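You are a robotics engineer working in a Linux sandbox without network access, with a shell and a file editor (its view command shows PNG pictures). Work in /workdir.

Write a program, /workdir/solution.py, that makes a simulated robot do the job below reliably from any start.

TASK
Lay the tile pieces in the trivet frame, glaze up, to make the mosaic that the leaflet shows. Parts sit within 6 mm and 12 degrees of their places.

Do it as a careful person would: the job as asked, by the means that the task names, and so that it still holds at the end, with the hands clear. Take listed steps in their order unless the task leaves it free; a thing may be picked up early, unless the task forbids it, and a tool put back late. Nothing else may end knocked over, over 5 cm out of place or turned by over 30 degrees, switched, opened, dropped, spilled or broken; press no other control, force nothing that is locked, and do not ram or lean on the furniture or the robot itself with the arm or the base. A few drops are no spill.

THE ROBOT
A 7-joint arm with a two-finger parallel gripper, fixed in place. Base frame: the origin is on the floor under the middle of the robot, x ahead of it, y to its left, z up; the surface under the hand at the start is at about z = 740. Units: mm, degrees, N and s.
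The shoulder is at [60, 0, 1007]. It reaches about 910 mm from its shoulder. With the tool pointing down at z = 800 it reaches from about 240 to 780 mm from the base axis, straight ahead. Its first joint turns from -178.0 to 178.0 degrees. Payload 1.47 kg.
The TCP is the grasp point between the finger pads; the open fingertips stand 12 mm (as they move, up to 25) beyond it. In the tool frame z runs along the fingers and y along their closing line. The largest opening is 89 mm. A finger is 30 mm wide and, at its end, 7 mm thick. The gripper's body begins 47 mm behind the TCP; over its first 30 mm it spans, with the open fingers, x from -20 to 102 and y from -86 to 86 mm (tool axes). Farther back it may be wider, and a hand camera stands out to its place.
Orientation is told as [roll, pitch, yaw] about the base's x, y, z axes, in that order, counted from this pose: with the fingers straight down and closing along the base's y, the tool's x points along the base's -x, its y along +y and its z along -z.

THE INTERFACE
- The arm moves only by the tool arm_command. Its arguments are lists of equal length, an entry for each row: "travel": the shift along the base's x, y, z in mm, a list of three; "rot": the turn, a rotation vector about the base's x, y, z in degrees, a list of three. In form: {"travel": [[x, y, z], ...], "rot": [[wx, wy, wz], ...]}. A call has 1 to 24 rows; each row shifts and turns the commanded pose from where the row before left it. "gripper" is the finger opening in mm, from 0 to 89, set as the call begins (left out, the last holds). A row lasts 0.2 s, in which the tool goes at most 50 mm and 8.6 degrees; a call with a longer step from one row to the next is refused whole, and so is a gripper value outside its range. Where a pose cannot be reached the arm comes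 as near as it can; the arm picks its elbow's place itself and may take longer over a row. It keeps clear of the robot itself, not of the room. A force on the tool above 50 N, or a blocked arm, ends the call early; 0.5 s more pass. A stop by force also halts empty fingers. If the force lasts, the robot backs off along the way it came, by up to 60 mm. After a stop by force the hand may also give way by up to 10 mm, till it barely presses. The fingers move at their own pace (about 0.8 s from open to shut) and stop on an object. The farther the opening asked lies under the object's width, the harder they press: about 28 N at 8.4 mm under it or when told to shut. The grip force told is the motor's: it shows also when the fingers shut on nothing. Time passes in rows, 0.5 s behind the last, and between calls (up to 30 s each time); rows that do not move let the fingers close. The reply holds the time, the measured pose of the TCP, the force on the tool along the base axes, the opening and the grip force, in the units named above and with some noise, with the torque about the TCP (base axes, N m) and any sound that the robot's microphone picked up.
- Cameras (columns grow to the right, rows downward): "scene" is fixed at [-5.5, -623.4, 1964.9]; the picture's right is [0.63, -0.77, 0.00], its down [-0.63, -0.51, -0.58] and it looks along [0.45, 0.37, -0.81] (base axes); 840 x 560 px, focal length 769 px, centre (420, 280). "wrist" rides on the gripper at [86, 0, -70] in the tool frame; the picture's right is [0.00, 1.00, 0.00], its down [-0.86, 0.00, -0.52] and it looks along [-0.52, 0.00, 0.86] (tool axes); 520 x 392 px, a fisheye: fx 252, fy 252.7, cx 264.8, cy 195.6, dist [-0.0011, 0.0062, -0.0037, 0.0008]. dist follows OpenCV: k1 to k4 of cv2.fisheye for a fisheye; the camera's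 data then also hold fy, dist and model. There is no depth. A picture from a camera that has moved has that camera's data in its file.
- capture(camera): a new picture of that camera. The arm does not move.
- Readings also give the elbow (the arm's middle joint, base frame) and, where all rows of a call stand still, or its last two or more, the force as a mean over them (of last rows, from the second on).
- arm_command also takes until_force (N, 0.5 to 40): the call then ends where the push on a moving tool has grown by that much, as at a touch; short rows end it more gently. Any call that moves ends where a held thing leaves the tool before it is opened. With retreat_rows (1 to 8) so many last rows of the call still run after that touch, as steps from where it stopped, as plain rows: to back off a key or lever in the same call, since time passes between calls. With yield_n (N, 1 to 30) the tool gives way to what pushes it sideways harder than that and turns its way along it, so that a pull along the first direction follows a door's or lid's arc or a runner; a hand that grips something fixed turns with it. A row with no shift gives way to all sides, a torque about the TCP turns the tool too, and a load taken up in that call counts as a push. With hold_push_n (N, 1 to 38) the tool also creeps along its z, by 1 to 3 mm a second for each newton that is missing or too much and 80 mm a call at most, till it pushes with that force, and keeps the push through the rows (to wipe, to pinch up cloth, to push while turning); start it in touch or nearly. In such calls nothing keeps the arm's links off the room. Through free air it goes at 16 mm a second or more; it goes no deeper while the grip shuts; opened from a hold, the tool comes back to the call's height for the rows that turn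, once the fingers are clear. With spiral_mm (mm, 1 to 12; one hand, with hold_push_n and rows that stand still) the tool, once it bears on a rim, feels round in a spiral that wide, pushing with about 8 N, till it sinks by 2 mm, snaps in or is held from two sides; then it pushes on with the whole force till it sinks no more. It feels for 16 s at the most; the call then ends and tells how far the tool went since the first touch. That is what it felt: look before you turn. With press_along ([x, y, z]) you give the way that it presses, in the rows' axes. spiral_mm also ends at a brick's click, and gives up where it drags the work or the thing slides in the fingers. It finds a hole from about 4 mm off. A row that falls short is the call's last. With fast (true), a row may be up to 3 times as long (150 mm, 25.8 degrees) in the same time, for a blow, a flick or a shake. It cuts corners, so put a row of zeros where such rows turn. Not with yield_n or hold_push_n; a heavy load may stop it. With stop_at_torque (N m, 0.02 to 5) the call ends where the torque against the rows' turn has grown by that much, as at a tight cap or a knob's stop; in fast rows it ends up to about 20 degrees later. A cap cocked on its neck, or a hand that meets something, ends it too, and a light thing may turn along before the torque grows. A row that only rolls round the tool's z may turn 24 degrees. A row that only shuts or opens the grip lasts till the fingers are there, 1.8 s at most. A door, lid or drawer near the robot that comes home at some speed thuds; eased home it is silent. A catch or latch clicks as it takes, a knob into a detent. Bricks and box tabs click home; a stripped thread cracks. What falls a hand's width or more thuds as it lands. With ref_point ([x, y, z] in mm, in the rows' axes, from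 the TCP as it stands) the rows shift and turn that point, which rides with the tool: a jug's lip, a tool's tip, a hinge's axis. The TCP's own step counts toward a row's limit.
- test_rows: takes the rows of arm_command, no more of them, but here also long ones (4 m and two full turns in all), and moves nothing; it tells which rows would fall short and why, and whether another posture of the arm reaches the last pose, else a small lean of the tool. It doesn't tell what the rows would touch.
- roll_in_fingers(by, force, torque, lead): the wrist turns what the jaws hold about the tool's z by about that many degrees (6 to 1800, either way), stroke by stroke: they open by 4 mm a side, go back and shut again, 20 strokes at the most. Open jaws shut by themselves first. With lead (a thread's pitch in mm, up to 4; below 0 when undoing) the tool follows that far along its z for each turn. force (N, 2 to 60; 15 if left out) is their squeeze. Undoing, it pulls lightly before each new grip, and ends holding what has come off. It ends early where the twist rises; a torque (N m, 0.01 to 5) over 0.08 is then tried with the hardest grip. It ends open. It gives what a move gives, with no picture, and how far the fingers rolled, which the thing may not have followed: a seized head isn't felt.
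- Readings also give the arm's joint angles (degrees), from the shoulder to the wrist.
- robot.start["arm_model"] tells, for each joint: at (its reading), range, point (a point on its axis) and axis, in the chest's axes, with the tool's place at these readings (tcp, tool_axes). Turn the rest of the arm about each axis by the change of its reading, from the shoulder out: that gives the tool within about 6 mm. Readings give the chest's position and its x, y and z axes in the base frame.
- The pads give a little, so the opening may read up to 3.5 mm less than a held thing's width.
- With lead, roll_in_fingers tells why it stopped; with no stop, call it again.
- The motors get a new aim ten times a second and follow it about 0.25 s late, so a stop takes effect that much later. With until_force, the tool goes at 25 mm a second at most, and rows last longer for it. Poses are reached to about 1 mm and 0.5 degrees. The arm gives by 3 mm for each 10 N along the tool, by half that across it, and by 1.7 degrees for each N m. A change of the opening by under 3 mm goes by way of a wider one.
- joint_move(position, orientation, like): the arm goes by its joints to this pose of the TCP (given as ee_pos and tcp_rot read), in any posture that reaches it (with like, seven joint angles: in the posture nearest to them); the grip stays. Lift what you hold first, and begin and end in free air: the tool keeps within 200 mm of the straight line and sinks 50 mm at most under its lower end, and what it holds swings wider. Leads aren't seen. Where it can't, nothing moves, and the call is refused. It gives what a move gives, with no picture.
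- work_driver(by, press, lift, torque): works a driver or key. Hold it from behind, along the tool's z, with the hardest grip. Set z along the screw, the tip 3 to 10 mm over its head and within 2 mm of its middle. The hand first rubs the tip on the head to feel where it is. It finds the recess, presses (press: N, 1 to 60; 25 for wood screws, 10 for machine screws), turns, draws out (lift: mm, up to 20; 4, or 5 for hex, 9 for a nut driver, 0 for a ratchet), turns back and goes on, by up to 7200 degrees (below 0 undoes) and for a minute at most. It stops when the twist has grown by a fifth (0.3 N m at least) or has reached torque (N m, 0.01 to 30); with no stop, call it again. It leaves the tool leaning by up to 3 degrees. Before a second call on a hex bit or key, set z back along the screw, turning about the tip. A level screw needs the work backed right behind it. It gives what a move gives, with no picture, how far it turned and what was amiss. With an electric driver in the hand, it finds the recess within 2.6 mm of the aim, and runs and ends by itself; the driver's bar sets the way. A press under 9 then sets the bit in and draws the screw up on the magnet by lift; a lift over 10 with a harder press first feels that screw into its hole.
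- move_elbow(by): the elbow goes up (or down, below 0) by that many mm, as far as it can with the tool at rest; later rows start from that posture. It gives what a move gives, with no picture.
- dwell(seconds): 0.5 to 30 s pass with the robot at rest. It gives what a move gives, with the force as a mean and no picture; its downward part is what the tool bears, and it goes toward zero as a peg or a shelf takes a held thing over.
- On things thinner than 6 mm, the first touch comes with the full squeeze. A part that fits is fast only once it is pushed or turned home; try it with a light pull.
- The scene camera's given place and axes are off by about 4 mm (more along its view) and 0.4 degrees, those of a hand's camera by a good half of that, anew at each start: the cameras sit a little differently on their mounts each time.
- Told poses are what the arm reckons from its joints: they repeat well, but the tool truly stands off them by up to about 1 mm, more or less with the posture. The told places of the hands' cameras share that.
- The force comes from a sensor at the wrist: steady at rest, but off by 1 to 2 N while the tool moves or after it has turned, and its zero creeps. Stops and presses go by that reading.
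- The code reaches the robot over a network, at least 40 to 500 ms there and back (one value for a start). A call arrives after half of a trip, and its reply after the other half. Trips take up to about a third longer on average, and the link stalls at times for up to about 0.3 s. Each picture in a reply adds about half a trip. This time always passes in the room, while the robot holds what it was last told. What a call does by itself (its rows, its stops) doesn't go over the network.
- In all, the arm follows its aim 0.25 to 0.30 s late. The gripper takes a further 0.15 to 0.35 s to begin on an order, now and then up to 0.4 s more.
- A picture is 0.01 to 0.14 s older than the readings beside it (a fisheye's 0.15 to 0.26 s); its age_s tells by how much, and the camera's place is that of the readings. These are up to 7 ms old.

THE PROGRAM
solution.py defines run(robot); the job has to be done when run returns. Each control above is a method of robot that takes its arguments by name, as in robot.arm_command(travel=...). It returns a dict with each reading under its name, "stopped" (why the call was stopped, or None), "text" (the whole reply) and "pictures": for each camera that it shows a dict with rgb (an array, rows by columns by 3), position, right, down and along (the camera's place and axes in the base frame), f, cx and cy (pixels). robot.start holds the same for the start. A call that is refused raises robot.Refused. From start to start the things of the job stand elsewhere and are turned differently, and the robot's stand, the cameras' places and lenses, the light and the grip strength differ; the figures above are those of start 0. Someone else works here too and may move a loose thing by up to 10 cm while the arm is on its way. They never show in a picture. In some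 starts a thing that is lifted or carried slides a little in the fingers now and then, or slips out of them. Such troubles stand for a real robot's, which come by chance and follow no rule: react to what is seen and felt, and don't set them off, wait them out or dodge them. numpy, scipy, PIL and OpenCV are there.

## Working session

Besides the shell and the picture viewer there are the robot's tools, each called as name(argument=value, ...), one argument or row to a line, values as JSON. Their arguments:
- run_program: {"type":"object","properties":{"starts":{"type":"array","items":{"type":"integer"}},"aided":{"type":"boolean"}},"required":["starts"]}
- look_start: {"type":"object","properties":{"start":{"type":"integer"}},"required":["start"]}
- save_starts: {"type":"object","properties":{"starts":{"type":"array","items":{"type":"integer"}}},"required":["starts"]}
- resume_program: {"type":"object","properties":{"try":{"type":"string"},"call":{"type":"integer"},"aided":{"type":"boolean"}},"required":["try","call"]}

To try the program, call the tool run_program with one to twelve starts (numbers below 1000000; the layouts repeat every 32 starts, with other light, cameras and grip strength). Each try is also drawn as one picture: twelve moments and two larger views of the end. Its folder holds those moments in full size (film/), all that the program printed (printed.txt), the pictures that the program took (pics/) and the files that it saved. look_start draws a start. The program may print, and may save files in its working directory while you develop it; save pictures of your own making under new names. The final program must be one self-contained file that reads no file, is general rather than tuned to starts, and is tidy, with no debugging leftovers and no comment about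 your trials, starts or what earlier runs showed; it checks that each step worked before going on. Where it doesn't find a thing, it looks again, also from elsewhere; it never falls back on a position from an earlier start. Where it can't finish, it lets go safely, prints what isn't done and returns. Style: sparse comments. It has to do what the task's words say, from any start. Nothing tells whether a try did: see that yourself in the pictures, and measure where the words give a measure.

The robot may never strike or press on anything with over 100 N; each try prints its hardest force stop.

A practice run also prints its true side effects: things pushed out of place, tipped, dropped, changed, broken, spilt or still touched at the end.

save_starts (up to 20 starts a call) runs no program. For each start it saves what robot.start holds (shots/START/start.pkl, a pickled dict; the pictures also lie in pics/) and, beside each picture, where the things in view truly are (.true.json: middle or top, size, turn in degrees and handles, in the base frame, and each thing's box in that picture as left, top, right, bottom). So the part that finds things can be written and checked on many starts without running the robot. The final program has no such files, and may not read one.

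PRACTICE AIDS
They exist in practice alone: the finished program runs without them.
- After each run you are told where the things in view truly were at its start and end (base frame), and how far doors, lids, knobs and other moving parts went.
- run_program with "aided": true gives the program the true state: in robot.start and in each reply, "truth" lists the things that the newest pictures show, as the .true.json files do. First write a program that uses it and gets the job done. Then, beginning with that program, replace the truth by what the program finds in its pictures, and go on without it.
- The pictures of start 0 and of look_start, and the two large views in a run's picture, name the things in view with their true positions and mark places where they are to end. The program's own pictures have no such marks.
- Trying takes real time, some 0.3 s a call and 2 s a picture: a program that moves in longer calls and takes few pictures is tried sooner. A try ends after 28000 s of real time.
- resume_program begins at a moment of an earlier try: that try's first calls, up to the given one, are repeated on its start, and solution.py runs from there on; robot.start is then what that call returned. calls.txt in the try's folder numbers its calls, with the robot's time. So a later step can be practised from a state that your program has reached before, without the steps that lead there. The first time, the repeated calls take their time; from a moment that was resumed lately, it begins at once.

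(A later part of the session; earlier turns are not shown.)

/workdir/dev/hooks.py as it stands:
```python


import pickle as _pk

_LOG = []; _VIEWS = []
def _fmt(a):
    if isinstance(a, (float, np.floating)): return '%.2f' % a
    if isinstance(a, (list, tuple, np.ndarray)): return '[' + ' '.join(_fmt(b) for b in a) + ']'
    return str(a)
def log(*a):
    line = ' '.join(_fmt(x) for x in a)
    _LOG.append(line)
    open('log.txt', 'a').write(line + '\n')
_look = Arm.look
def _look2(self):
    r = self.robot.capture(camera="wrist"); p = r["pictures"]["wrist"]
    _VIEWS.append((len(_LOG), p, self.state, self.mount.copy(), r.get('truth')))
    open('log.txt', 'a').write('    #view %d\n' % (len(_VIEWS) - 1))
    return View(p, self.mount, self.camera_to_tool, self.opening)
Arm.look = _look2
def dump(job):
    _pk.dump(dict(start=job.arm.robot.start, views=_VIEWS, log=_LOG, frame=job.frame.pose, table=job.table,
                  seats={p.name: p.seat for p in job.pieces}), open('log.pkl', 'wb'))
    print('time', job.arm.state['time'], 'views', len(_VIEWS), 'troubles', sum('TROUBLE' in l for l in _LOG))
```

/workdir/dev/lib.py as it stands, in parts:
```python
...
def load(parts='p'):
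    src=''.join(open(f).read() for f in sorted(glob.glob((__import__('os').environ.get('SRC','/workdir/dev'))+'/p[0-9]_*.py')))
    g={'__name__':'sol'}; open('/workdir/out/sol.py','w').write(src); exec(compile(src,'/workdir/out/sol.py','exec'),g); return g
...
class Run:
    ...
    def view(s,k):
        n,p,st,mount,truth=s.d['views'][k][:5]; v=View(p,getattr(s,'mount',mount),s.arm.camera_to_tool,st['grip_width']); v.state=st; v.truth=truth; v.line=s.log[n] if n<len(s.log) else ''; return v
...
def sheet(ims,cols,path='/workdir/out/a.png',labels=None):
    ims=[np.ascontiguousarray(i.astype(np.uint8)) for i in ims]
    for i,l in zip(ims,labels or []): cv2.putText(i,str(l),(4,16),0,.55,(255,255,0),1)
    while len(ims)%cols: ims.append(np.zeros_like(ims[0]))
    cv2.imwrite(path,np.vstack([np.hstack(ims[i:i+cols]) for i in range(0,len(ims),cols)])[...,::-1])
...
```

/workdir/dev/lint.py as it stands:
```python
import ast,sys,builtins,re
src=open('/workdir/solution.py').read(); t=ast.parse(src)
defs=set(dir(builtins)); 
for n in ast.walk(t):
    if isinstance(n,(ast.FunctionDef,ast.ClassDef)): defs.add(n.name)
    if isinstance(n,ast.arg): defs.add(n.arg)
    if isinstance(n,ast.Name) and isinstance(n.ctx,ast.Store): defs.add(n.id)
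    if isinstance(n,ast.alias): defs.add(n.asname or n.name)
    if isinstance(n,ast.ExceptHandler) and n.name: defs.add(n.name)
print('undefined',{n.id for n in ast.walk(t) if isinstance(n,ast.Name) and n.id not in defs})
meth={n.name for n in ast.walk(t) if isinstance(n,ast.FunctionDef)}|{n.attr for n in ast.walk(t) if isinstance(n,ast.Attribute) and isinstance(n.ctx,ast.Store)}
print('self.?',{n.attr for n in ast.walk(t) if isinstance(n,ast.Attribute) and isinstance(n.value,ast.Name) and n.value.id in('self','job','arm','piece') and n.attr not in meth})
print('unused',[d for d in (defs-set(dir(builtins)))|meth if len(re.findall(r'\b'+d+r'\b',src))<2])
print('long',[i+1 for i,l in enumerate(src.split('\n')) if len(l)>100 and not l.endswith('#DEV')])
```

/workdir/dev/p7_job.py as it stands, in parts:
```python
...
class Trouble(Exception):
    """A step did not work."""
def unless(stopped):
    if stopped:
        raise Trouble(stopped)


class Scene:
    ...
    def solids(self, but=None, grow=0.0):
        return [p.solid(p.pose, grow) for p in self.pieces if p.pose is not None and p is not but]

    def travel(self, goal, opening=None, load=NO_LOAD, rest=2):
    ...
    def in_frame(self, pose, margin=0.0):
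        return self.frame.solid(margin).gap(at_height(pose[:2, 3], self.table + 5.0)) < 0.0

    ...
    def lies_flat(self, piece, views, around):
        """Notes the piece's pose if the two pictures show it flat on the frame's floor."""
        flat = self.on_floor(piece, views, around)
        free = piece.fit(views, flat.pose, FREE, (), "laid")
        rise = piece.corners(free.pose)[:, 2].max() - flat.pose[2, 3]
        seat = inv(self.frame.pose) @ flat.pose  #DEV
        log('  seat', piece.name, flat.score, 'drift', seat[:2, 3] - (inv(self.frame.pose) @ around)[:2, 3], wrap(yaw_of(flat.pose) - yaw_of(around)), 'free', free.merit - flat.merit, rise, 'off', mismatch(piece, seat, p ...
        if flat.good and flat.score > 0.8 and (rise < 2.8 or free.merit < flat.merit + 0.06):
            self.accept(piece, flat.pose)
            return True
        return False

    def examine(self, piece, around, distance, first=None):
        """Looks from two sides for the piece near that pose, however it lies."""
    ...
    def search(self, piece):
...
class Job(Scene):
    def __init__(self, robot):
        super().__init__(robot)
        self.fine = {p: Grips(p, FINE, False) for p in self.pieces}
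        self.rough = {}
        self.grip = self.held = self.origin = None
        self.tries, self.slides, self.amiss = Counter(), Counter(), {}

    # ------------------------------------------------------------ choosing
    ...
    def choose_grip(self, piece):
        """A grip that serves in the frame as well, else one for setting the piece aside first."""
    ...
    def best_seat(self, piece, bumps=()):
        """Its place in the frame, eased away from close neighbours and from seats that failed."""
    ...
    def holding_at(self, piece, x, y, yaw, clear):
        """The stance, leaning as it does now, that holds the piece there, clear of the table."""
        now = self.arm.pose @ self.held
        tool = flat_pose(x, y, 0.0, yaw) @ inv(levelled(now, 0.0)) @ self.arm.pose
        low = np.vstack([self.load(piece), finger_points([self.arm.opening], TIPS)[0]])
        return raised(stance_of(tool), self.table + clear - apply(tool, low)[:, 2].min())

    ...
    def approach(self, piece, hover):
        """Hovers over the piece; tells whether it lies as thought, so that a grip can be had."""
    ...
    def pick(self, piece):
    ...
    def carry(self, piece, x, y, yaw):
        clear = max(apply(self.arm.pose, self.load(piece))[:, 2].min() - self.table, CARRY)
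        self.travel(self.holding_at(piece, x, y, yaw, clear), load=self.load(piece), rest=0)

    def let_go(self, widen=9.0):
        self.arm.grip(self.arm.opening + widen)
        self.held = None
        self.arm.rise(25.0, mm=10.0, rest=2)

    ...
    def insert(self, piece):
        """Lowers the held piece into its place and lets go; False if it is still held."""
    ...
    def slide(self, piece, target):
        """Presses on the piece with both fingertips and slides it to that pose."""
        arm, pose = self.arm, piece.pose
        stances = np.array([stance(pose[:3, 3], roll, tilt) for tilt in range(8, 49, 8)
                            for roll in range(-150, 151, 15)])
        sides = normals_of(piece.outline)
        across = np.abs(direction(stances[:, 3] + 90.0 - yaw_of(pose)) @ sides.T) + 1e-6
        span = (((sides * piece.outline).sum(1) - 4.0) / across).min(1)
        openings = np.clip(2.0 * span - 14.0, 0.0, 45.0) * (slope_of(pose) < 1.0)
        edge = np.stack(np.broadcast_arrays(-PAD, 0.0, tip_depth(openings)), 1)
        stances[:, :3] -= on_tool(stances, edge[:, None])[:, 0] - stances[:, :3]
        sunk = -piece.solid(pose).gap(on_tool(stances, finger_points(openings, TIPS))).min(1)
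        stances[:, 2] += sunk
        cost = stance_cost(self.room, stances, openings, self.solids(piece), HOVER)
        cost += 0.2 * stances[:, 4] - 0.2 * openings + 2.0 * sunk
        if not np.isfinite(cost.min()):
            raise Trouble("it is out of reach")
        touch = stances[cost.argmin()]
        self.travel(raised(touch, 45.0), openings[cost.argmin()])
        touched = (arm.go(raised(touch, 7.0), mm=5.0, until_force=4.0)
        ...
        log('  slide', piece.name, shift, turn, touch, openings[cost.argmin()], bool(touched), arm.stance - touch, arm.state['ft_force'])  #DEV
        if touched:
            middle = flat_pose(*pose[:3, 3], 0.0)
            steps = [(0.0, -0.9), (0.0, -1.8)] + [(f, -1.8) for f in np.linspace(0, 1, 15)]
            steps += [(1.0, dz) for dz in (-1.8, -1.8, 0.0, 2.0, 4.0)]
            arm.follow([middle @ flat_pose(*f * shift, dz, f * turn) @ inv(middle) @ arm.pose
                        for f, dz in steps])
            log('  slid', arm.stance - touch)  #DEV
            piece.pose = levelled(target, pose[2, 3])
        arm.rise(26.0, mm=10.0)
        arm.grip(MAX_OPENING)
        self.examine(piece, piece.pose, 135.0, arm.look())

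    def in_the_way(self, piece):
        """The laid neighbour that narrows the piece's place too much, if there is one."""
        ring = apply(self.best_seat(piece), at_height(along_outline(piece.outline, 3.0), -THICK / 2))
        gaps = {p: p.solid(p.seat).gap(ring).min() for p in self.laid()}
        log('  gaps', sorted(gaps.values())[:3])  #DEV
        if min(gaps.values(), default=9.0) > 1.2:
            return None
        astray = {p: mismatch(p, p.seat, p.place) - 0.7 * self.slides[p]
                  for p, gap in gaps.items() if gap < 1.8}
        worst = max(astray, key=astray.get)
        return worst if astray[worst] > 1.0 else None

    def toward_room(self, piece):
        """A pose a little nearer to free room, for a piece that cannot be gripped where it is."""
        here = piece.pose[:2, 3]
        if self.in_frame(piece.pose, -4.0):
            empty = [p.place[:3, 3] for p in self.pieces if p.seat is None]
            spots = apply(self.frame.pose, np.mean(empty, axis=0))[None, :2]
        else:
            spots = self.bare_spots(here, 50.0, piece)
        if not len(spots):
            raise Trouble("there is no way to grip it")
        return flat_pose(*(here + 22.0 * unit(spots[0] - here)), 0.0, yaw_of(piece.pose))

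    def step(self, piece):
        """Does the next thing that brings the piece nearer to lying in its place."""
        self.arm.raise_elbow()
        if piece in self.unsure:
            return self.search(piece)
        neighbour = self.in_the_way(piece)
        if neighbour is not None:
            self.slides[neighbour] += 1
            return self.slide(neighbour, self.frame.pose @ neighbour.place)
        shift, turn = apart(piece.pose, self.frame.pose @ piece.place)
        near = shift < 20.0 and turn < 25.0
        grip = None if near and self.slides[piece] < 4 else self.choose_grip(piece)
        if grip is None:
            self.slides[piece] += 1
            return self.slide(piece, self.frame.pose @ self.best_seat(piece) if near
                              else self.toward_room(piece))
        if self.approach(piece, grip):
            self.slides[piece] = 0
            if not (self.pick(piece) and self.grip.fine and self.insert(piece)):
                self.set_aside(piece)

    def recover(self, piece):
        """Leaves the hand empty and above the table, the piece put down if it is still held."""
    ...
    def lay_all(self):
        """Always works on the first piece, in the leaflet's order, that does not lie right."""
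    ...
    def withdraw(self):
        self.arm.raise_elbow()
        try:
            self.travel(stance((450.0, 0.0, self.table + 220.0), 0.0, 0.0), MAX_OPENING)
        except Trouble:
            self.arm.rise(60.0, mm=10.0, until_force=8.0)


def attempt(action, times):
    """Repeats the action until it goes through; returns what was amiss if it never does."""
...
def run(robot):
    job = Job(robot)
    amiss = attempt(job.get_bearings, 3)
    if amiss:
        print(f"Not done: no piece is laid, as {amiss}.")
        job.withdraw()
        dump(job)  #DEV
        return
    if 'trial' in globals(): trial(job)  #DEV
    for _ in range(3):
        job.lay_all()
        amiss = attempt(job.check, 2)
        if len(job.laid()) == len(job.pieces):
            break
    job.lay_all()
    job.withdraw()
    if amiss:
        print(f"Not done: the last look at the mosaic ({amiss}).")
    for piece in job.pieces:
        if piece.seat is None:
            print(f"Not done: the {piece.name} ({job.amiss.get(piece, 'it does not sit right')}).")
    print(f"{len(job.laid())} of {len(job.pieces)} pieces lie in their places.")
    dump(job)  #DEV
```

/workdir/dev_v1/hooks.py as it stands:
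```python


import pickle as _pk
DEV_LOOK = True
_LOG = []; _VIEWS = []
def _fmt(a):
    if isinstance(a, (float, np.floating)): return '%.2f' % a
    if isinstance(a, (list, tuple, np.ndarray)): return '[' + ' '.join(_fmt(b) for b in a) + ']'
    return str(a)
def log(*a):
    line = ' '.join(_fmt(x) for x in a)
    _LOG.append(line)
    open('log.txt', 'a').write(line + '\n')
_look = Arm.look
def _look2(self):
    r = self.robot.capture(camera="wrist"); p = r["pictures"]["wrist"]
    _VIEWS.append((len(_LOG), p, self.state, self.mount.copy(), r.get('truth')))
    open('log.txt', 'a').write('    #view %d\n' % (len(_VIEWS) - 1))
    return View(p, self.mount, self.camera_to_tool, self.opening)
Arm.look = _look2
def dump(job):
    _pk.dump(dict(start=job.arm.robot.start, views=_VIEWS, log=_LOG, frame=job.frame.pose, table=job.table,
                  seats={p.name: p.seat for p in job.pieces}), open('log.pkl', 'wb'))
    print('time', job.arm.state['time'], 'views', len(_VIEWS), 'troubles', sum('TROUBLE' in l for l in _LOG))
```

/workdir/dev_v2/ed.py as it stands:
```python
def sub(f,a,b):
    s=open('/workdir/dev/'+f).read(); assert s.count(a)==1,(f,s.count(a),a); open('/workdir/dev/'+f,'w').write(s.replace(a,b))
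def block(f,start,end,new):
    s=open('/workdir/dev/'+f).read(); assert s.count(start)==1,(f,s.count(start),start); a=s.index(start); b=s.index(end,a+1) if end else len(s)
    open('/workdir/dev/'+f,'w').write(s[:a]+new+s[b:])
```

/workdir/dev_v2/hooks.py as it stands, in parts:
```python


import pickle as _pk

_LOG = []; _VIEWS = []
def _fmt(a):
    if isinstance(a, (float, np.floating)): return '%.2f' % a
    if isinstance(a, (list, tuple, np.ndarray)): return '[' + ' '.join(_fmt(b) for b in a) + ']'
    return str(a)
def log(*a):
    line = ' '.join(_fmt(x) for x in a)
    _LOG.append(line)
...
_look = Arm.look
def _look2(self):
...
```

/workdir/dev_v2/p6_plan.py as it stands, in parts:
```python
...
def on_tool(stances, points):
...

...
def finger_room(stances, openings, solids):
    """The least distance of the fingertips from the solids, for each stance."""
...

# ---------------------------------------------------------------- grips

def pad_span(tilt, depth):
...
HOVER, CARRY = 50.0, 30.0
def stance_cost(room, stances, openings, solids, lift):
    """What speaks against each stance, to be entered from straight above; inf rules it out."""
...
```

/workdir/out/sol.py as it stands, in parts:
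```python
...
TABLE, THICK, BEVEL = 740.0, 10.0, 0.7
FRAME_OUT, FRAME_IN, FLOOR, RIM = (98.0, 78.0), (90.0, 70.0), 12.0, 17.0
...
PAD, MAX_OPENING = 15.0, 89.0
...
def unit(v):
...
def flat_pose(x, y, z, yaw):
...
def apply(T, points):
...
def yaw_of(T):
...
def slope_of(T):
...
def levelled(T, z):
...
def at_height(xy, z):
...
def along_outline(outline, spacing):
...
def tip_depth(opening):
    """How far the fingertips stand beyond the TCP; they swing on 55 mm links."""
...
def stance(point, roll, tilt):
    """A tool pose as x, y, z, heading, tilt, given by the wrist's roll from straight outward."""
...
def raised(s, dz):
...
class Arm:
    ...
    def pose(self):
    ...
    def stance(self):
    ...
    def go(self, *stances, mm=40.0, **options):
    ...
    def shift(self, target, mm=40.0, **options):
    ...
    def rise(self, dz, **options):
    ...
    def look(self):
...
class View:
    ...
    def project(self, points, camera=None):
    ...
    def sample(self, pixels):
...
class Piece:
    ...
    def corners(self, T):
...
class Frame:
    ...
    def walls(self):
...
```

```bash
cd /workdir && cat dev/trial.py && cat build.sh
```

```text
def trial(job):
    if abs(job.arm.robot.start['ee_pos'][1] - -232.8) > 0.3: return
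    P = job.pieces
    def lay(n):
        for p in P[n:]: job.tries[p] += 1000
        job.lay_all()
        for p in P[n:]: job.tries[p] -= 1000
    def safe(f, *a):
        try: f(*a)
        except Trouble as t: log('  TROUBLE in trial', t); job.recover(a[0])
    def drop(p, x, y, yaw, clear):
        for _ in range(4):
            if job.approach(p, job.choose_grip(p)): break
        job.pick(p)
        T = job.frame.pose @ flat_pose(x, y, 0, yaw) @ p.place
        job.carry(p, *T[:2, 3], yaw_of(T))
        job.arm.go(job.holding_at(p, *T[:2, 3], yaw_of(T), clear), mm=3.0, until_force=4.0)
        p.pose = levelled(T, job.table + 22); job.let_go()
        log('TRIAL dropped', p.name)
        job.examine(p, p.pose, 135.0, job.arm.look())
    lay(2)
    for p, d in ((P[0], (0, -6, 0, 0)), (P[0], (0, -5, 0, 7)), (P[0], (0, 0, 0, 0)), (P[1], (2, -6, 0, -5)), (P[1], (0, 0, 0, 0))):
        log('TRIAL slide', p.name, d)
        safe(job.slide, p, job.frame.pose @ p.place @ flat_pose(*d))
    lay(2)
    safe(drop, P[2], 3.5, 0, 0, 18); lay(3)
    safe(drop, P[3], 0, 3.0, 0, 18); lay(4)
    safe(drop, P[4], -12, 0, 0, 26); lay(5)
    safe(drop, P[5], 10, 45, 0, 30); lay(6)
    safe(drop, P[6], -30, -10, 0, 30); lay(7)
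    safe(drop, P[7], 0, 22, 0, 30); lay(8)
    for p in P[8:]: job.tries[p] += 1000
#!/bin/bash
cd /workdir
if [ "$1" = final ]; then cat dev/p[0-9]_*.py | grep -v '#DEV$' > solution.py
elif [ "$1" = trial ]; then cat dev/p[0-9]_*.py dev/hooks.py dev/trial.py > solution.py
else cat dev/p[0-9]_*.py dev/hooks.py > solution.py; fi
python -c "import ast;ast.parse(open('solution.py').read())" && wc -l solution.py
```

```bash
cd /workdir && python - <<'E'
import sys; sys.path.insert(0,'dev')
from ed import *
sub('p6_plan.py','''# ---------------------------------------------------------------- grips
''','''def leaning_stances(point):
    return np.array([stance(point, roll, tilt) for tilt in range(8, 49, 8)
                     for roll in range(-150, 151, 15)])


def by_tips(stances, openings):
    """The stances that put the fingertips' lower edge where these put the TCP."""
    edge = at_height([[-PAD, 0.0]] * len(stances), tip_depth(openings))
    return np.c_[2 * stances[:, :3] - on_tool(stances, edge[:, None])[:, 0], stances[:, 3:]]


# ---------------------------------------------------------------- grips
''')
sub('p7_job.py','''        stances = np.array([stance(pose[:3, 3], roll, tilt) for tilt in range(8, 49, 8)
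                            for roll in range(-150, 151, 15)])
''','''        stances = leaning_stances(pose[:3, 3])
''')
sub('p7_job.py','''        edge = np.stack(np.broadcast_arrays(-PAD, 0.0, tip_depth(openings)), 1)
        stances[:, :3] -= on_tool(stances, edge[:, None])[:, 0] - stances[:, :3]
''','''        stances = by_tips(stances, openings)
''')
sub('p7_job.py','''            piece.pose = levelled(target, pose[2, 3])
        arm.rise(26.0, mm=10.0)
        arm.grip(MAX_OPENING)
        self.examine(piece, piece.pose, 135.0, arm.look())
''','''            piece.pose = levelled(target, pose[2, 3])
        self.see_result(piece)

    def push(self, piece, target):
        """Nudges the raised side of a sloping piece toward that pose, so that it drops flat."""
        arm, solid = self.arm, piece.solid(piece.pose)
        ring = at_height(along_outline(piece.outline, 4.0), 0.0)
        edge = apply(piece.pose, ring)
        moves, inward = (apply(target, ring) - edge)[:, :2], unit((piece.pose[:3, 3] - edge)[:, :2])
        k = ((moves * inward).sum(1) + 0.6 * edge[:, 2]).argmax()
        way = np.r_[unit(inward[k] + 0.4 * unit(moves[k])), 0.0, 0.0, 0.0]
        length = np.clip(moves[k] @ way[:2] + 0.7, 2.5, 15.0)
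        levels = self.table + 1.5 + np.array([RIM, FLOOR + THICK])
        stances = np.vstack([by_tips(leaning_stances([*edge[k, :2], z]), 0.0) for z in levels])
        cost = 0.2 * stances[:, 4] + np.repeat([0.0, 3.0], len(stances) // 2)
        for _ in range(50):
            inside = finger_room(stances, 0.0, [solid]) < 0.0
            stances[inside] -= 0.5 * way
            cost[inside] += 0.5
        around = self.solids(piece) + self.frame.walls()
        for along in (-4.0, length):
            cost += stance_cost(self.room, stances + along * way, 0.0, around, HOVER)
        if not np.isfinite(cost.min()):
            raise Trouble("it is out of reach")
        start = stances[cost.argmin()] - 4.0 * way
        self.travel(raised(start, 45.0), 0.0)
        unless(arm.go(raised(start, 10.0), mm=5.0, until_force=4.0))
        touched = arm.go(raised(start, -2.2), mm=1.0, until_force=2.5)
        log('  push', piece.name, edge[k], way[:2], length, start, bool(touched), arm.stance - start, arm.state['ft_force'])  #DEV
        if not touched or arm.stance[2] < start[2] + 1.0:
            arm.rise(2.0)
            stopped = arm.shift(flat_pose(*(4.0 + length) * way[:3], 0.0) @ arm.pose, mm=1.5,
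                                until_force=4.0)
            log('  pushed', bool(stopped), arm.stance - start, arm.state['ft_force'])  #DEV
            arm.shift(flat_pose(*-1.5 * way[:3], 0.0) @ arm.pose)
        self.see_result(piece)

    def see_result(self, piece):
        self.arm.rise(26.0, mm=10.0)
        self.arm.grip(MAX_OPENING)
        self.examine(piece, piece.pose, 135.0, self.arm.look())
''')
sub('p7_job.py','''            stopped = arm.shift(flat_pose(*(4.0 + length) * way[:3], 0.0) @ arm.pose, mm=1.5,
                                until_force=4.0)
            log('  pushed', bool(stopped), arm.stance''','''            arm.shift(flat_pose(*(4.0 + length) * way[:3], 0.0) @ arm.pose, mm=1.5, until_force=4.0)
            log('  pushed', bool(arm.state['stopped']), arm.stance''')
sub('p7_job.py','''        here = piece.pose[:2, 3]
        if self.in_frame(piece.pose, -4.0):''','''        here = piece.pose[:2, 3]
        if slope_of(piece.pose) > 3.0:
            return flat_pose(*(here + 6.0 * unit(piece.pose[:2, 2])), 0.0, yaw_of(piece.pose))
        if self.in_frame(piece.pose, -4.0):''')
block('p7_job.py','''        near = shift < 20.0 and turn < 25.0''','''        if self.approach(piece, grip):''','''        slope, low = slope_of(piece.pose), piece.corners(piece.pose)[:, 2].min() - self.table
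        near = shift < 20.0 and turn < 25.0 and slope < 25.0
        nudge = near and low < FLOOR + THICK + 3.0 and self.slides[piece] < 3
        grip = None if nudge else self.choose_grip(piece)
        if grip is None:
            self.slides[piece] += 1
            target = self.frame.pose @ self.best_seat(piece) if near else self.toward_room(piece)
            return (self.push if slope > 3.0 else self.slide)(piece, target)
''')
sub('p7_job.py','''        if flat.good and flat.score > 0.8 and (rise < 2.8 or free.merit < flat.merit + 0.06):
''','''        level = rise < 2.8 or free.merit < flat.merit + 0.06
        if flat.good and (rise < 1.5 or level and flat.score > 0.8):
''')
block('p7_job.py','''    for _ in range(3):
        job.lay_all()''','''    job.withdraw()
    if amiss:
        print(f"Not done: the last''','''    job.lay_all()
    for _ in range(3):
        job.touched = False
        amiss = attempt(job.check, 2)
        job.lay_all()
        if not job.touched:
            break
''')
sub('p7_job.py','''        self.grip = self.held = self.origin = None
''','''        self.grip = self.held = self.origin = None
        self.touched = False
''')
sub('p7_job.py','''            return self.search(piece)
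        neighbour''','''            return self.search(piece)
        self.touched = True
        neighbour''')
E
cat > dev/trial.py <<'E'


def trial(job):
    if abs(job.arm.robot.start['ee_pos'][1] - -232.8) > 0.3: return
    P = job.pieces
    def lay(n):
        for p in P[n:]: job.tries[p] += 1000
        job.lay_all()
        for p in P[n:]: job.tries[p] -= 1000
    def safe(f, *a):
        try: f(*a)
        except Trouble as t: log('  TROUBLE in trial', t); job.recover(a[0])
    def drop(p, x, y, yaw, clear):
        for _ in range(4):
            if job.approach(p, job.choose_grip(p)): break
        job.pick(p)
        T = job.frame.pose @ flat_pose(x, y, 0, 0) @ p.place @ flat_pose(0, 0, 0, yaw)
        job.carry(p, *T[:2, 3], yaw_of(T))
        job.arm.go(job.holding_at(p, *T[:2, 3], yaw_of(T), clear), mm=3.0, until_force=4.0)
        p.pose = levelled(T, job.table + 22); job.let_go()
        log('TRIAL dropped', p.name)
        job.examine(p, p.pose, 135.0, job.arm.look())
    safe(drop, P[0], 0, 4.0, 0, 18); lay(1)
    safe(drop, P[1], 6, 0, 0, 23); lay(2)
    safe(drop, P[2], 4, 4, 0, 18); lay(3)
    lay(4)
    safe(drop, P[4], 6, 0, 0, 23); lay(5)
    safe(drop, P[5], 0, 6, 6, 23); lay(6)
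    safe(drop, P[6], 0, 0, 14, 23); lay(7)
    safe(drop, P[7], -3, 8, 0, 23); lay(8)
    safe(drop, P[8], 0, 9, 0, 23); lay(10)
    safe(drop, P[10], 0, 0, -12, 23); lay(13)
    safe(drop, P[13], 3, 6, 0, 23); lay(14)
E
./build.sh trial; python dev/lint.py
```

```text
1796 solution.py
undefined set()
self.? set()
unused ['_look']
long [1371, 1614, 1761, 1763]
```

run_program(
  starts=[9,13,6,11],
  aided=true,
)

```text
start 9: the program ran to its end; ended at 605 s after 395 calls; force stops 0; side effects: none; picture: runs/011_start9/film.png
truly, at the start (base frame, mm): trivet frame middle [643.0, 51.0, 749.0], turned -89.0 degrees; small tile piece middle [645.0, -87.0, 745.0], turned 103.0 degrees; small tile piece middle [458.0, -155.0, 745.0], turned -140.0 degrees; small tile piece middle [600.0, -271.0, 745.0], turned -127.0 degrees; small tile piece middle [686.0, 369.0, 745.0], turned -129.0 degrees; small tile piece middle [501.0, -57.0, 745.0], turned -102.0 degrees; small tile piece middle [455.0, 436.0, 745.0], turned 13.0 degrees; small tile piece middle [777.0, 31.0, 745.0], turned -119.0 degrees; large tile piece middle [592.0, 264.0, 745.0], turned -151.0 degrees; large tile piece middle [538.0, -172.0, 745.0], turned 74.0 degrees; large tile piece middle [746.0, -220.0, 745.0], turned -39.0 degrees; large tile piece middle [462.0, 247.0, 745.0], turned -50.0 degrees; large tile piece middle [581.0, 361.0, 745.0], turned -92.0 degrees; large tile piece middle [468.0, 83.0, 745.0], turned 152.0 degrees; large tile piece middle [721.0, -122.0, 745.0], turned -87.0 degrees
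truly, at the end (base frame, mm): trivet frame middle [643.0, 51.0, 749.0], turned -89.0 degrees; small tile piece middle [695.0, -19.0, 757.0], turned -89.0 degrees; small tile piece middle [686.0, 14.0, 757.0], turned -91.0 degrees; small tile piece middle [682.0, 125.0, 757.0], turned -90.0 degrees; small tile piece middle [683.0, 40.0, 757.0], turned -89.0 degrees; small tile piece middle [593.0, 67.0, 757.0], turned -88.0 degrees; small tile piece middle [606.0, -19.0, 757.0], turned -88.0 degrees; small tile piece middle [639.0, 117.0, 757.0], turned -87.0 degrees; large tile piece middle [628.0, 64.0, 757.0], turned -90.0 degrees; large tile piece middle [692.0, 88.0, 757.0], turned -87.0 degrees; large tile piece middle [593.0, 17.0, 757.0], turned -90.0 degrees; large tile piece middle [636.0, 19.0, 757.0], turned -90.0 degrees; large tile piece middle [599.0, 115.0, 757.0], turned -88.0 degrees; large tile piece middle [658.0, -16.0, 757.0], turned -90.0 degrees; large tile piece middle [660.0, 77.0, 757.0], turned -87.0 degrees
14 of 14 pieces lie in their places.
time 604.6 views 101 troubles 0

start 13: the program ran to its end; ended at 492 s after 317 calls; force stops 0; side effects: none; picture: runs/011_start13/film.png
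truly, at the start (base frame, mm): trivet frame middle [628.0, 64.0, 749.0], turned -92.0 degrees; small tile piece middle [586.0, 228.0, 745.0], turned 84.0 degrees; small tile piece middle [771.0, -32.0, 745.0], turned 103.0 degrees; small tile piece middle [705.0, -103.0, 745.0], turned 135.0 degrees; small tile piece middle [484.0, 222.0, 745.0], turned 57.0 degrees; small tile piece middle [501.0, 74.0, 745.0], turned -72.0 degrees; small tile piece middle [507.0, 380.0, 745.0], turned -177.0 degrees; small tile piece middle [853.0, 324.0, 745.0], turned -99.0 degrees; large tile piece middle [341.0, 365.0, 745.0], turned 78.0 degrees; large tile piece middle [656.0, -348.0, 745.0], turned 38.0 degrees; large tile piece middle [748.0, -187.0, 745.0], turned 71.0 degrees; large tile piece middle [736.0, 342.0, 745.0], turned 17.0 degrees; large tile piece middle [691.0, 215.0, 745.0], turned -146.0 degrees; large tile piece middle [457.0, -19.0, 745.0], turned -40.0 degrees; large tile piece middle [367.0, -46.0, 745.0], turned -154.0 degrees; knurled valve nut middle [515.0, 475.0, 747.0], turned -90.0 degrees
truly, at the end (base frame, mm): trivet frame middle [628.0, 64.0, 749.0], turned -92.0 degrees; small tile piece middle [676.0, -9.0, 757.0], turned -92.0 degrees; small tile piece middle [669.0, 26.0, 757.0], turned -94.0 degrees; small tile piece middle [672.0, 135.0, 757.0], turned -93.0 degrees; small tile piece middle [667.0, 52.0, 757.0], turned -93.0 degrees; small tile piece middle [580.0, 85.0, 757.0], turned -91.0 degrees; small tile piece middle [589.0, -5.0, 757.0], turned -90.0 degrees; small tile piece middle [627.0, 131.0, 757.0], turned -92.0 degrees; large tile piece middle [614.0, 78.0, 757.0], turned -92.0 degrees; large tile piece middle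 [679.0, 98.0, 757.0], turned -93.0 degrees; large tile piece middle [577.0, 33.0, 757.0], turned -91.0 degrees; large tile piece middle [620.0, 31.0, 757.0], turned -91.0 degrees; large tile piece middle [590.0, 131.0, 757.0], turned -93.0 degrees; large tile piece middle [641.0, -4.0, 757.0], turned -92.0 degrees; large tile piece middle [645.0, 92.0, 757.0], turned -91.0 degrees
14 of 14 pieces lie in their places.
time 491.9 views 88 troubles 1

start 6: the program ran to its end; ended at 526 s after 335 calls; force stops 0; side effects: none; picture: runs/011_start6/film.png
truly, at the start (base frame, mm): trivet frame middle [756.0, -20.0, 749.0], turned 173.0 degrees; small tile piece middle [615.0, 194.0, 745.0], turned -4.0 degrees; small tile piece middle [543.0, -280.0, 745.0], turned -90.0 degrees; small tile piece middle [521.0, -110.0, 745.0], turned -173.0 degrees; small tile piece middle [783.0, 206.0, 745.0], turned 104.0 degrees; small tile piece middle [692.0, -146.0, 745.0], turned -174.0 degrees; small tile piece middle [455.0, 62.0, 745.0], turned 81.0 degrees; small tile piece middle [565.0, 341.0, 745.0], turned -163.0 degrees; large tile piece middle [688.0, 253.0, 745.0], turned 59.0 degrees; large tile piece middle [592.0, -9.0, 745.0], turned 154.0 degrees; large tile piece middle [832.0, -257.0, 745.0], turned -38.0 degrees; large tile piece middle [795.0, 131.0, 745.0], turned 73.0 degrees; large tile piece middle [592.0, 89.0, 745.0], turned -53.0 degrees; large tile piece middle [821.0, -346.0, 745.0], turned -85.0 degrees; large tile piece middle [723.0, -279.0, 745.0], turned -120.0 degrees
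truly, at the end (base frame, mm): trivet frame middle [756.0, -20.0, 749.0], turned 173.0 degrees; small tile piece middle [832.0, 22.0, 757.0], turned -9.0 degrees; small tile piece middle [796.0, 17.0, 757.0], turned -8.0 degrees; small tile piece middle [688.0, 28.0, 757.0], turned -9.0 degrees; small tile piece middle [770.0, 17.0, 757.0], turned -8.0 degrees; small tile piece middle [731.0, -66.0, 757.0], turned -7.0 degrees; small tile piece middle [821.0, -67.0, 757.0], turned -6.0 degrees; small tile piece middle [688.0, -17.0, 757.0], turned -7.0 degrees; large tile piece middle [741.0, -33.0, 757.0], turned -6.0 degrees; large tile piece middle [725.0, 35.0, 757.0], turned -7.0 degrees; large tile piece middle [781.0, -72.0, 757.0], turned -7.0 degrees; large tile piece middle [788.0, -32.0, 757.0], turned -7.0 degrees; large tile piece middle [685.0, -53.0, 757.0], turned -8.0 degrees; large tile piece middle [823.0, -15.0, 757.0], turned -7.0 degrees; large tile piece middle [729.0, -1.0, 757.0], turned -5.0 degrees
14 of 14 pieces lie in their places.
time 526.3 views 93 troubles 1

start 11: the program ran to its end; ended at 546 s after 321 calls; force stops 0; side effects: none; picture: runs/011_start11/film.png
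truly, at the start (base frame, mm): trivet frame middle [649.0, -33.0, 749.0], turned 3.0 degrees; small tile piece middle [530.0, 318.0, 745.0], turned 157.0 degrees; small tile piece middle [361.0, -133.0, 745.0], turned -90.0 degrees; small tile piece middle [862.0, -251.0, 745.0], turned -24.0 degrees; small tile piece middle [572.0, 154.0, 745.0], turned 150.0 degrees; small tile piece middle [708.0, -363.0, 745.0], turned 55.0 degrees; small tile piece middle [603.0, 258.0, 745.0], turned 102.0 degrees; small tile piece middle [491.0, 42.0, 745.0], turned 156.0 degrees; large tile piece middle [462.0, 309.0, 745.0], turned -88.0 degrees; large tile piece middle [573.0, -175.0, 745.0], turned -145.0 degrees; large tile piece middle [746.0, -202.0, 745.0], turned 94.0 degrees; large tile piece middle [751.0, 277.0, 745.0], turned 27.0 degrees; large tile piece middle [716.0, 185.0, 745.0], turned -13.0 degrees; large tile piece middle [542.0, -308.0, 745.0], turned 167.0 degrees; large tile piece middle [481.0, -135.0, 745.0], turned 62.0 degrees; knurled valve nut middle [515.0, 425.0, 747.0], turned -90.0 degrees
truly, at the end (base frame, mm): trivet frame middle [649.0, -33.0, 749.0], turned 3.0 degrees; small tile piece middle [581.0, -88.0, 757.0], turned -176.0 degrees; small tile piece middle [615.0, -77.0, 757.0], turned -177.0 degrees; small tile piece middle [724.0, -68.0, 757.0], turned -179.0 degrees; small tile piece middle [639.0, -72.0, 757.0], turned -178.0 degrees; small tile piece middle [665.0, 17.0, 757.0], turned -177.0 degrees; small tile piece middle [577.0, 0.0, 757.0], turned -176.0 degrees; small tile piece middle [717.0, -26.0, 757.0], turned -177.0 degrees; large tile piece middle [662.0, -18.0, 757.0], turned -177.0 degrees; large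 tile piece middle [689.0, -82.0, 757.0], turned -177.0 degrees; large tile piece middle [614.0, 16.0, 757.0], turned -178.0 degrees; large tile piece middle [615.0, -26.0, 757.0], turned -177.0 degrees; large tile piece middle [712.0, 11.0, 757.0], turned -178.0 degrees; large tile piece middle [584.0, -49.0, 757.0], turned -178.0 degrees; large tile piece middle [678.0, -47.0, 757.0], turned -176.0 degrees
14 of 14 pieces lie in their places.
time 546.1 views 88 troubles 1
```

View /workdir/runs/011_start6/film.png

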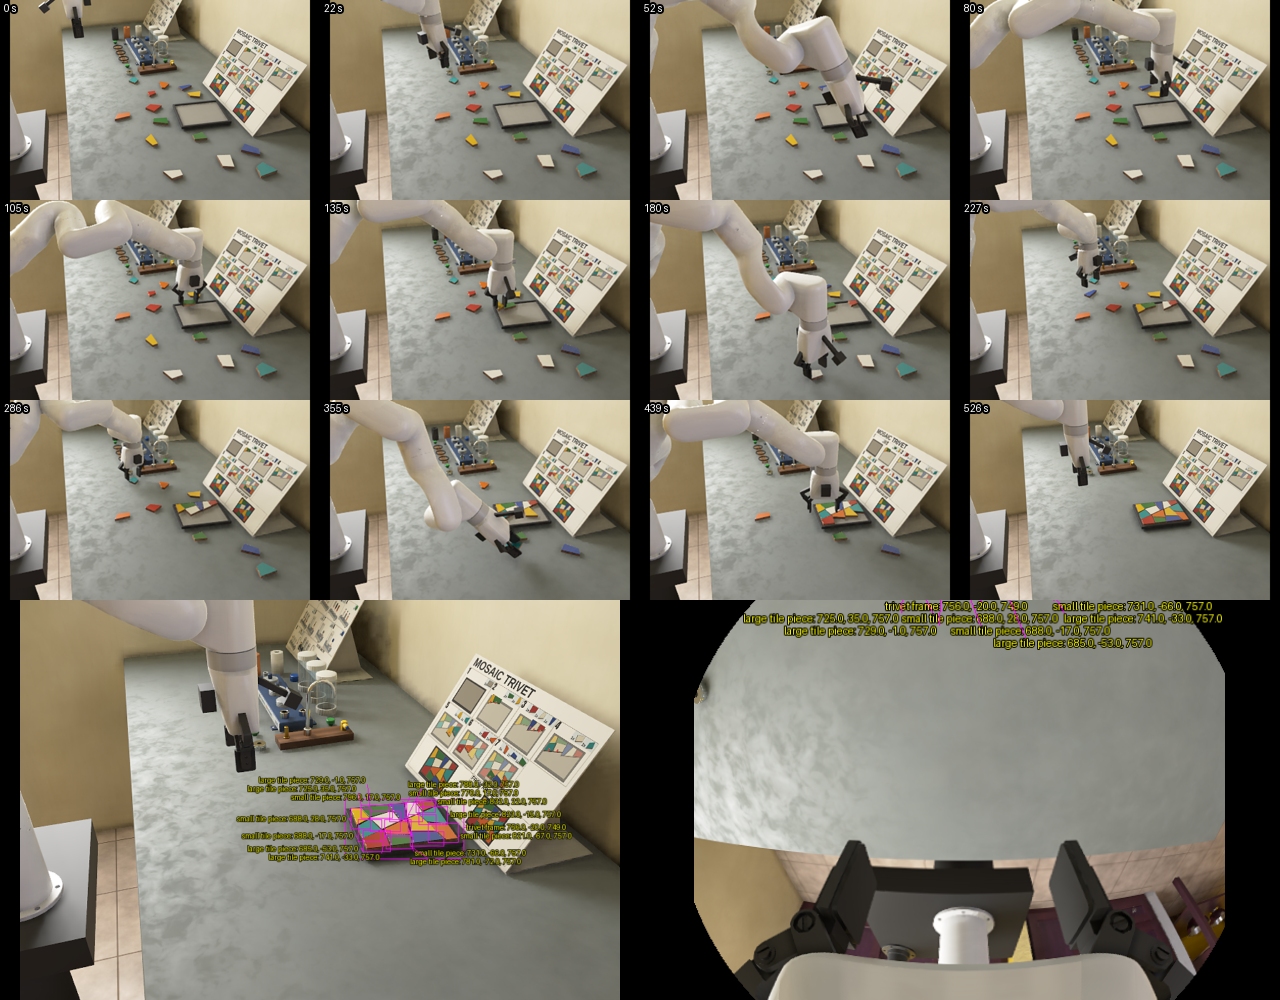

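```bash
cd /workdir && grep -v '#view\|  frame\|there\|  grip\|  over\|gaps\|  held\|  down\|  hover' runs/011_start9/log.txt | cut -c1-200 | head -90; for s in 13 6 11; do echo; grep -B5 -A6 TROUBLE runs/011_start$s/log.txt | cut -c1-170; done
```

```text
touch 739.04 [-0.50 -0.20 0.20]
calib 0.77 [642.24 50.87 739.04] -88.99
missing []
TRIAL dropped large green piece
  seat large green piece 0.59 drift [1.48 -0.65] -2.77 free 0.40 5.59 off 5.35
  examine 7 [[1.00 697.81 88.62 763.96 7.97]]
large green piece 75.00
  push large green piece [712.95 95.23 766.08] [-0.94 -0.34] 4.04 [729.49 95.76 788.85 -6.70 8.00] False [0.11 0.14 -1.05 0.02 0.40] [-0.20 0.20 0.50]
  pushed False [-7.29 -3.26 0.15 0.02 0.40] [0.30 0.10 -0.30]
  seat large green piece 0.91 drift [0.24 -3.65] 4.30 free 0.05 1.22 off 2.25
TRIAL dropped small yellow piece
  seat small yellow piece 0.71 drift [-6.17 10.11] 11.09 free 0.06 -0.31 off 13.42
small yellow piece 116.20
  slide small yellow piece [-9.82 -0.61] -11.26 [693.70 139.66 787.99 86.46 8.00] 25.59 True [0.10 0.54 -0.59 -0.13 0.00] [0.30 0.10 0.80]
  slid [-7.30 -0.86 3.41 -10.97 0.10]
  seat small yellow piece 1.00 drift [-1.57 -7.27] -0.42 free 0.03 1.19 off 7.95
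small yellow piece 134.90
  slide small yellow piece [7.39 -1.07] 0.55 [676.51 140.51 788.09 86.84 8.00] 26.15 True [0.29 0.19 -0.59 0.16 0.10] [0.00 0.10 0.70]
  slid [7.19 -1.31 3.41 0.66 0.10]
  seat small yellow piece 1.00 drift [-0.02 -1.09] -0.40 free 0.03 1.28 off 0.69
TRIAL dropped small red piece
  seat small red piece 0.48 drift [0.78 1.30] 4.99 free 0.18 5.53 off 8.21
  examine 6 [[0.98 699.49 -21.65 766.41 11.91]]
small red piece 176.60
  push small red piece [713.66 -39.05 770.93] [-0.63 0.78] 3.45 [728.53 -44.03 788.85 -3.42 8.00] False [-1.33 0.43 -2.35 -0.09 -0.10] [0.00 0.30 -0.30]
  pushed False [-4.93 6.23 0.45 -0.09 -0.10] [0.10 0.10 0.00]
  seat small red piece 0.57 drift [0.14 -3.46] -5.68 free 0.42 8.25 off 5.08
  examine 7 [[1.00 697.45 -21.05 764.77 11.60]]
small red piece 193.70
  push small red piece [710.60 -39.28 769.09] [-0.30 0.95] 2.50 [722.95 -47.68 788.85 -18.46 8.00] False [0.35 0.08 -0.65 -0.14 0.00] [-0.10 0.00 -0.30]
  pushed False [-1.85 5.98 0.75 -0.16 -0.00] [0.00 0.20 0.10]
  seat small red piece 0.89 drift [-3.04 -0.29] 2.57 free 0.05 1.01 off 1.46
small white piece 209.40
  seat small white piece 1.00 drift [1.26 -0.41] -0.27 free 0.02 0.34 off 0.94
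TRIAL dropped small blue piece
  seat small blue piece 0.97 drift [-5.47 1.06] -0.02 free 0.05 1.02 off 0.90
TRIAL dropped large white piece
  seat large white piece 0.58 drift [2.80 -0.55] -3.23 free 0.09 2.41 off 8.12
  examine 6 [[1.00 662.20 76.83 766.73 14.06]]
large white piece 275.60
  push large white piece [684.30 70.14 771.57] [-0.97 0.23] 4.74 [702.26 72.58 788.85 21.41 8.00] True [-0.06 0.12 -1.95 -0.08 -0.10] [0.20 0.00 0.40]
  pushed False [-8.06 1.82 -0.25 -0.08 -0.10] [0.00 0.20 0.00]
  seat large white piece 1.00 drift [0.36 -1.90] -1.34 free 0.01 0.00 off 3.19
TRIAL dropped small teal piece
  seat small teal piece 1.00 drift [4.93 -2.29] -8.52 free -0.02 0.64 off 9.08
small teal piece 311.90
  slide small teal piece [2.92 4.57] -5.56 [637.08 122.04 789.24 71.30 16.00] 31.83 True [0.32 -0.24 -0.54 0.13 -0.30] [0.00 0.10 0.20]
  slid [4.32 4.46 3.06 -5.27 -0.20]
  seat small teal piece 1.00 drift [-0.02 -0.58] 2.42 free 0.03 1.21 off 2.50
TRIAL dropped large yellow piece
  seat large yellow piece 0.68 drift [0.63 -2.68] 0.82 free 0.10 3.09 off 6.53
  examine 5 [[0.76 637.90 20.58 761.91 4.22] [1.00 635.63 21.54 767.29 15.66]]
large yellow piece 350.70
  push large yellow piece [658.82 34.45 773.10] [-0.79 -0.61] 5.91 [673.43 37.54 788.85 3.29 8.00] False [0.07 -0.04 -1.85 -0.12 -0.20] [-0.50 -0.10 0.40]
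  pushed False [-7.93 -6.44 -0.05 -0.12 -0.20] [-0.10 0.00 0.10]
  seat large yellow piece 1.00 drift [2.56 -3.81] -1.77 free 0.02 0.62 off 1.29
TRIAL dropped large teal piece
  seat large teal piece 0.52 drift [5.52 -1.46] -8.47 free 0.24 9.59 off 12.70
  examine 5 [[0.99 663.63 -21.26 767.84 10.33]]
large teal piece 389.50
  push large teal piece [690.92 -29.22 771.88] [-0.96 0.28] 7.91 [707.81 -25.89 788.85 27.35 8.00] False [0.29 0.29 -1.95 -0.05 0.00] [0.00 -0.10 0.00]
  pushed False [-11.41 3.39 -0.75 -0.05 0.00] [0.00 0.00 -0.20]
  seat large teal piece 0.52 drift [1.11 -5.51] -4.10 free 0.16 4.94 off 5.19
  examine 4 [[0.98 658.03 -21.41 766.87 10.61]]
large teal piece 407.60
  push large teal piece [682.33 -22.91 768.98] [-0.96 0.28] 3.44 [698.21 -19.25 788.85 27.89 8.00] False [-0.01 0.65 -1.55 0.41 0.30] [0.00 -0.10 -0.40]
  pushed False [-6.91 3.15 0.85 0.41 0.40] [0.00 -0.20 -0.20]
  seat large teal piece 1.00 drift [-1.38 -1.08] 0.39 free 0.01 0.33 off 0.91
large red piece 424.10
  seat large red piece 1.00 drift [1.15 -0.09] 0.79 free 0.02 0.41 off 1.51
TRIAL dropped large orange piece
  seat large orange piece 1.00 drift [-2.14 -2.53] 8.82 free 0.01 0.47 off 4.12
small orange piece 467.90
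  seat small orange piece 0.98 drift [-1.08 -0.86] 1.13 free 0.04 0.63 off 2.02
large blue piece 497.70
  seat large blue piece 1.00 drift [-0.36 -0.66] -0.77 free 0.07 0.82 off 1.87
TRIAL dropped small green piece
  seat small green piece 0.48 drift [-0.80 1.24] 0.53 free 0.11 3.69 off 8.03
  examine 5 [[0.98 596.11 66.55 770.89 2.35]]
small green piece 540.40
  slide large orange piece [2.19 -1.54] 3.08 [629.70 61.40 789.81 -8.65 16.00] 16.92 True [0.00 -0.00 -0.41 -0.17 -0.20] [-0.30 0.40 0.50]
  slid [2.40 -0.90 3.19 3.05 -0.10]
  seat large orange piece 0.83 drift [-0.38 0.40] -1.03 free -0.02 1.16 off 0.99
small green piece 558.10
  slide large blue piece [0.31 -1.49] 0.82 [600.72 16.91 788.43 -12.90 8.00] 29.65 True [1.28 -0.31 -0.53 -0.09 -0.20] [-0.10 0.20 0.50]
  slid [0.28 -2.01 3.37 0.42 -0.10]
  seat large blue piece 0.85 drift [0.23 -0.94] -0.84 free 0.06 1.27 off 1.01
small green piece 575.60
  seat small green piece 1.00 drift [0.03 -0.43] 1.14 free 0.01 0.18 off 1.45
  seat large green piece 0.94 drift [0.16 0.19] -0.71 free 0.00 0.07 off 1.59

  gaps [1.97 2.28 2.68]
    #view 53
  hover [458.79 -27.78 767.46 -15.50 0.00] 56.84 True 0.00 fit 0.98 True [0.41 0.37]
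  there [0.64 0.06 -0.16 -0.07 0.00]
  grip 0.36 20.70 [0.44 0.16 0.24 -0.07 0.00] [0.20 0.20 0.60]
  TROUBLE stopped in row 6: the held thing left the tool; the commanded pose is now the measured one
large teal piece 321.70
    #view 54
    #view 55
  examine 8 [[1.00 460.34 -22.63 750.46 0.92]]
large teal piece 325.20
  gaps [1.97 2.28 2.68]

    #view 3
    #view 4
    #view 5
    #view 6
touch 739.54 [-0.40 0.00 0.60]
  TROUBLE there is no place to look from
    #view 7
    #view 8
    #view 9
    #view 10
    #view 11
    #view 12

    #view 32
  hover [573.13 153.35 766.86 -29.70 0.00] 60.07 True 0.00 fit 1.00 True [0.02 0.02]
  there [-0.33 0.06 -0.66 0.27 0.00]
  grip 0.03 27.40 [-0.33 0.06 -0.36 0.27 0.00] [-0.20 0.20 0.30]
    #view 33
  TROUBLE it slipped out
small blue piece 222.50
    #view 34
    #view 35
  examine 5 [[1.00 585.42 142.15 750.15 0.29]]
small blue piece 228.00
  gaps [3.09 3.60 27.51]
```

```bash
cd /workdir && python - <<'E'
import json
print([ (s,[t for t in json.load(open(f'shots/{s}/pics/000_scene.true.json'))['things'] if 'frame' in t['name']][0]['yaw']) for s in range(20)])
print(json.load(open(f'shots/6/pics/000_scene.true.json')).keys())
import sys; sys.path.insert(0,'dev')
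from lib import *
ims=[]
for n,ks in (('011_start11',(7,8,9)),('011_start13',(7,8,9))):
    r=Run(n); F=r.d['frame']
    for k in ks:
        v=r.view(k); g=np.stack(np.meshgrid(np.arange(-110,110,.4),np.arange(90,-90,-.4)),-1)
        ims.append(np.clip(v.sample(v.project(apply(F,at_height(g,15.))))*1.2,0,255))
sheet(ims,3)
E
head -40 runs/011_start6/log.txt | cut -c1-150
```

```text
[(0, -90.0), (1, -71.0), (2, -90.0), (3, -178.0), (4, -88.0), (5, -84.0), (6, 173.0), (7, 11.0), (8, -90.0), (9, -89.0), (10, -102.0), (11, 3.0), (12, -92.0), (13, -92.0), (14, -94.0), (15, -91.0), (16, -92.0), (17, -90.0), (18, -86.0), (19, -163.0)]
dict_keys(['time_s', 'things'])
    #view 0
    #view 1
    #view 2
    #view 3
    #view 4
    #view 5
    #view 6
touch 739.54 [-0.40 0.00 0.60]
  TROUBLE there is no place to look from
    #view 7
    #view 8
    #view 9
    #view 10
    #view 11
    #view 12
    #view 13
touch 739.64 [-0.40 -0.10 0.70]
    #view 14
    #view 15
    #view 16
calib 0.77 [756.17 -19.97 739.64] -7.36
missing []
large green piece 84.20
  gaps []
    #view 17
  hover [588.29 -12.73 767.25 -101.61 0.00] 56.37 True 0.12 fit 1.00 True [0.67 0.32]
  there [0.55 -0.35 0.35 0.09 0.20]
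  grip -0.07 22.50 [0.55 -0.35 0.55 0.09 0.20] [-0.10 0.00 0.40]
    #view 18
  held 0.94 0.83 [-0.02 0.01 0.00] [-0.01 0.21 0.15] slope 0.13
    #view 19
  held 0.91 0.82 [0.22 0.02 -0.02] [-0.00 0.55 0.04] slope 0.53
  frame 0.92 38 [-0.33 0.61] 0.30 0.13
  over [0.86 1.02 12.67] 0.08
  down [0.00 -0.25] 0.00 lift 0.50  [-1.24 -0.38 1.07] 0.08 [0.10 0.00 0.00]
    #view 20
    #view 21
  frame 0.87 47 [0.35 -0.35] 0.35 0.08
  frame 0.90 67 [0.25 -0.36] 0.14 0.21
  seat large green piece 0.84 drift [-1.26 0.11] 0.57 free 0.08 1.75 off 2.33
```

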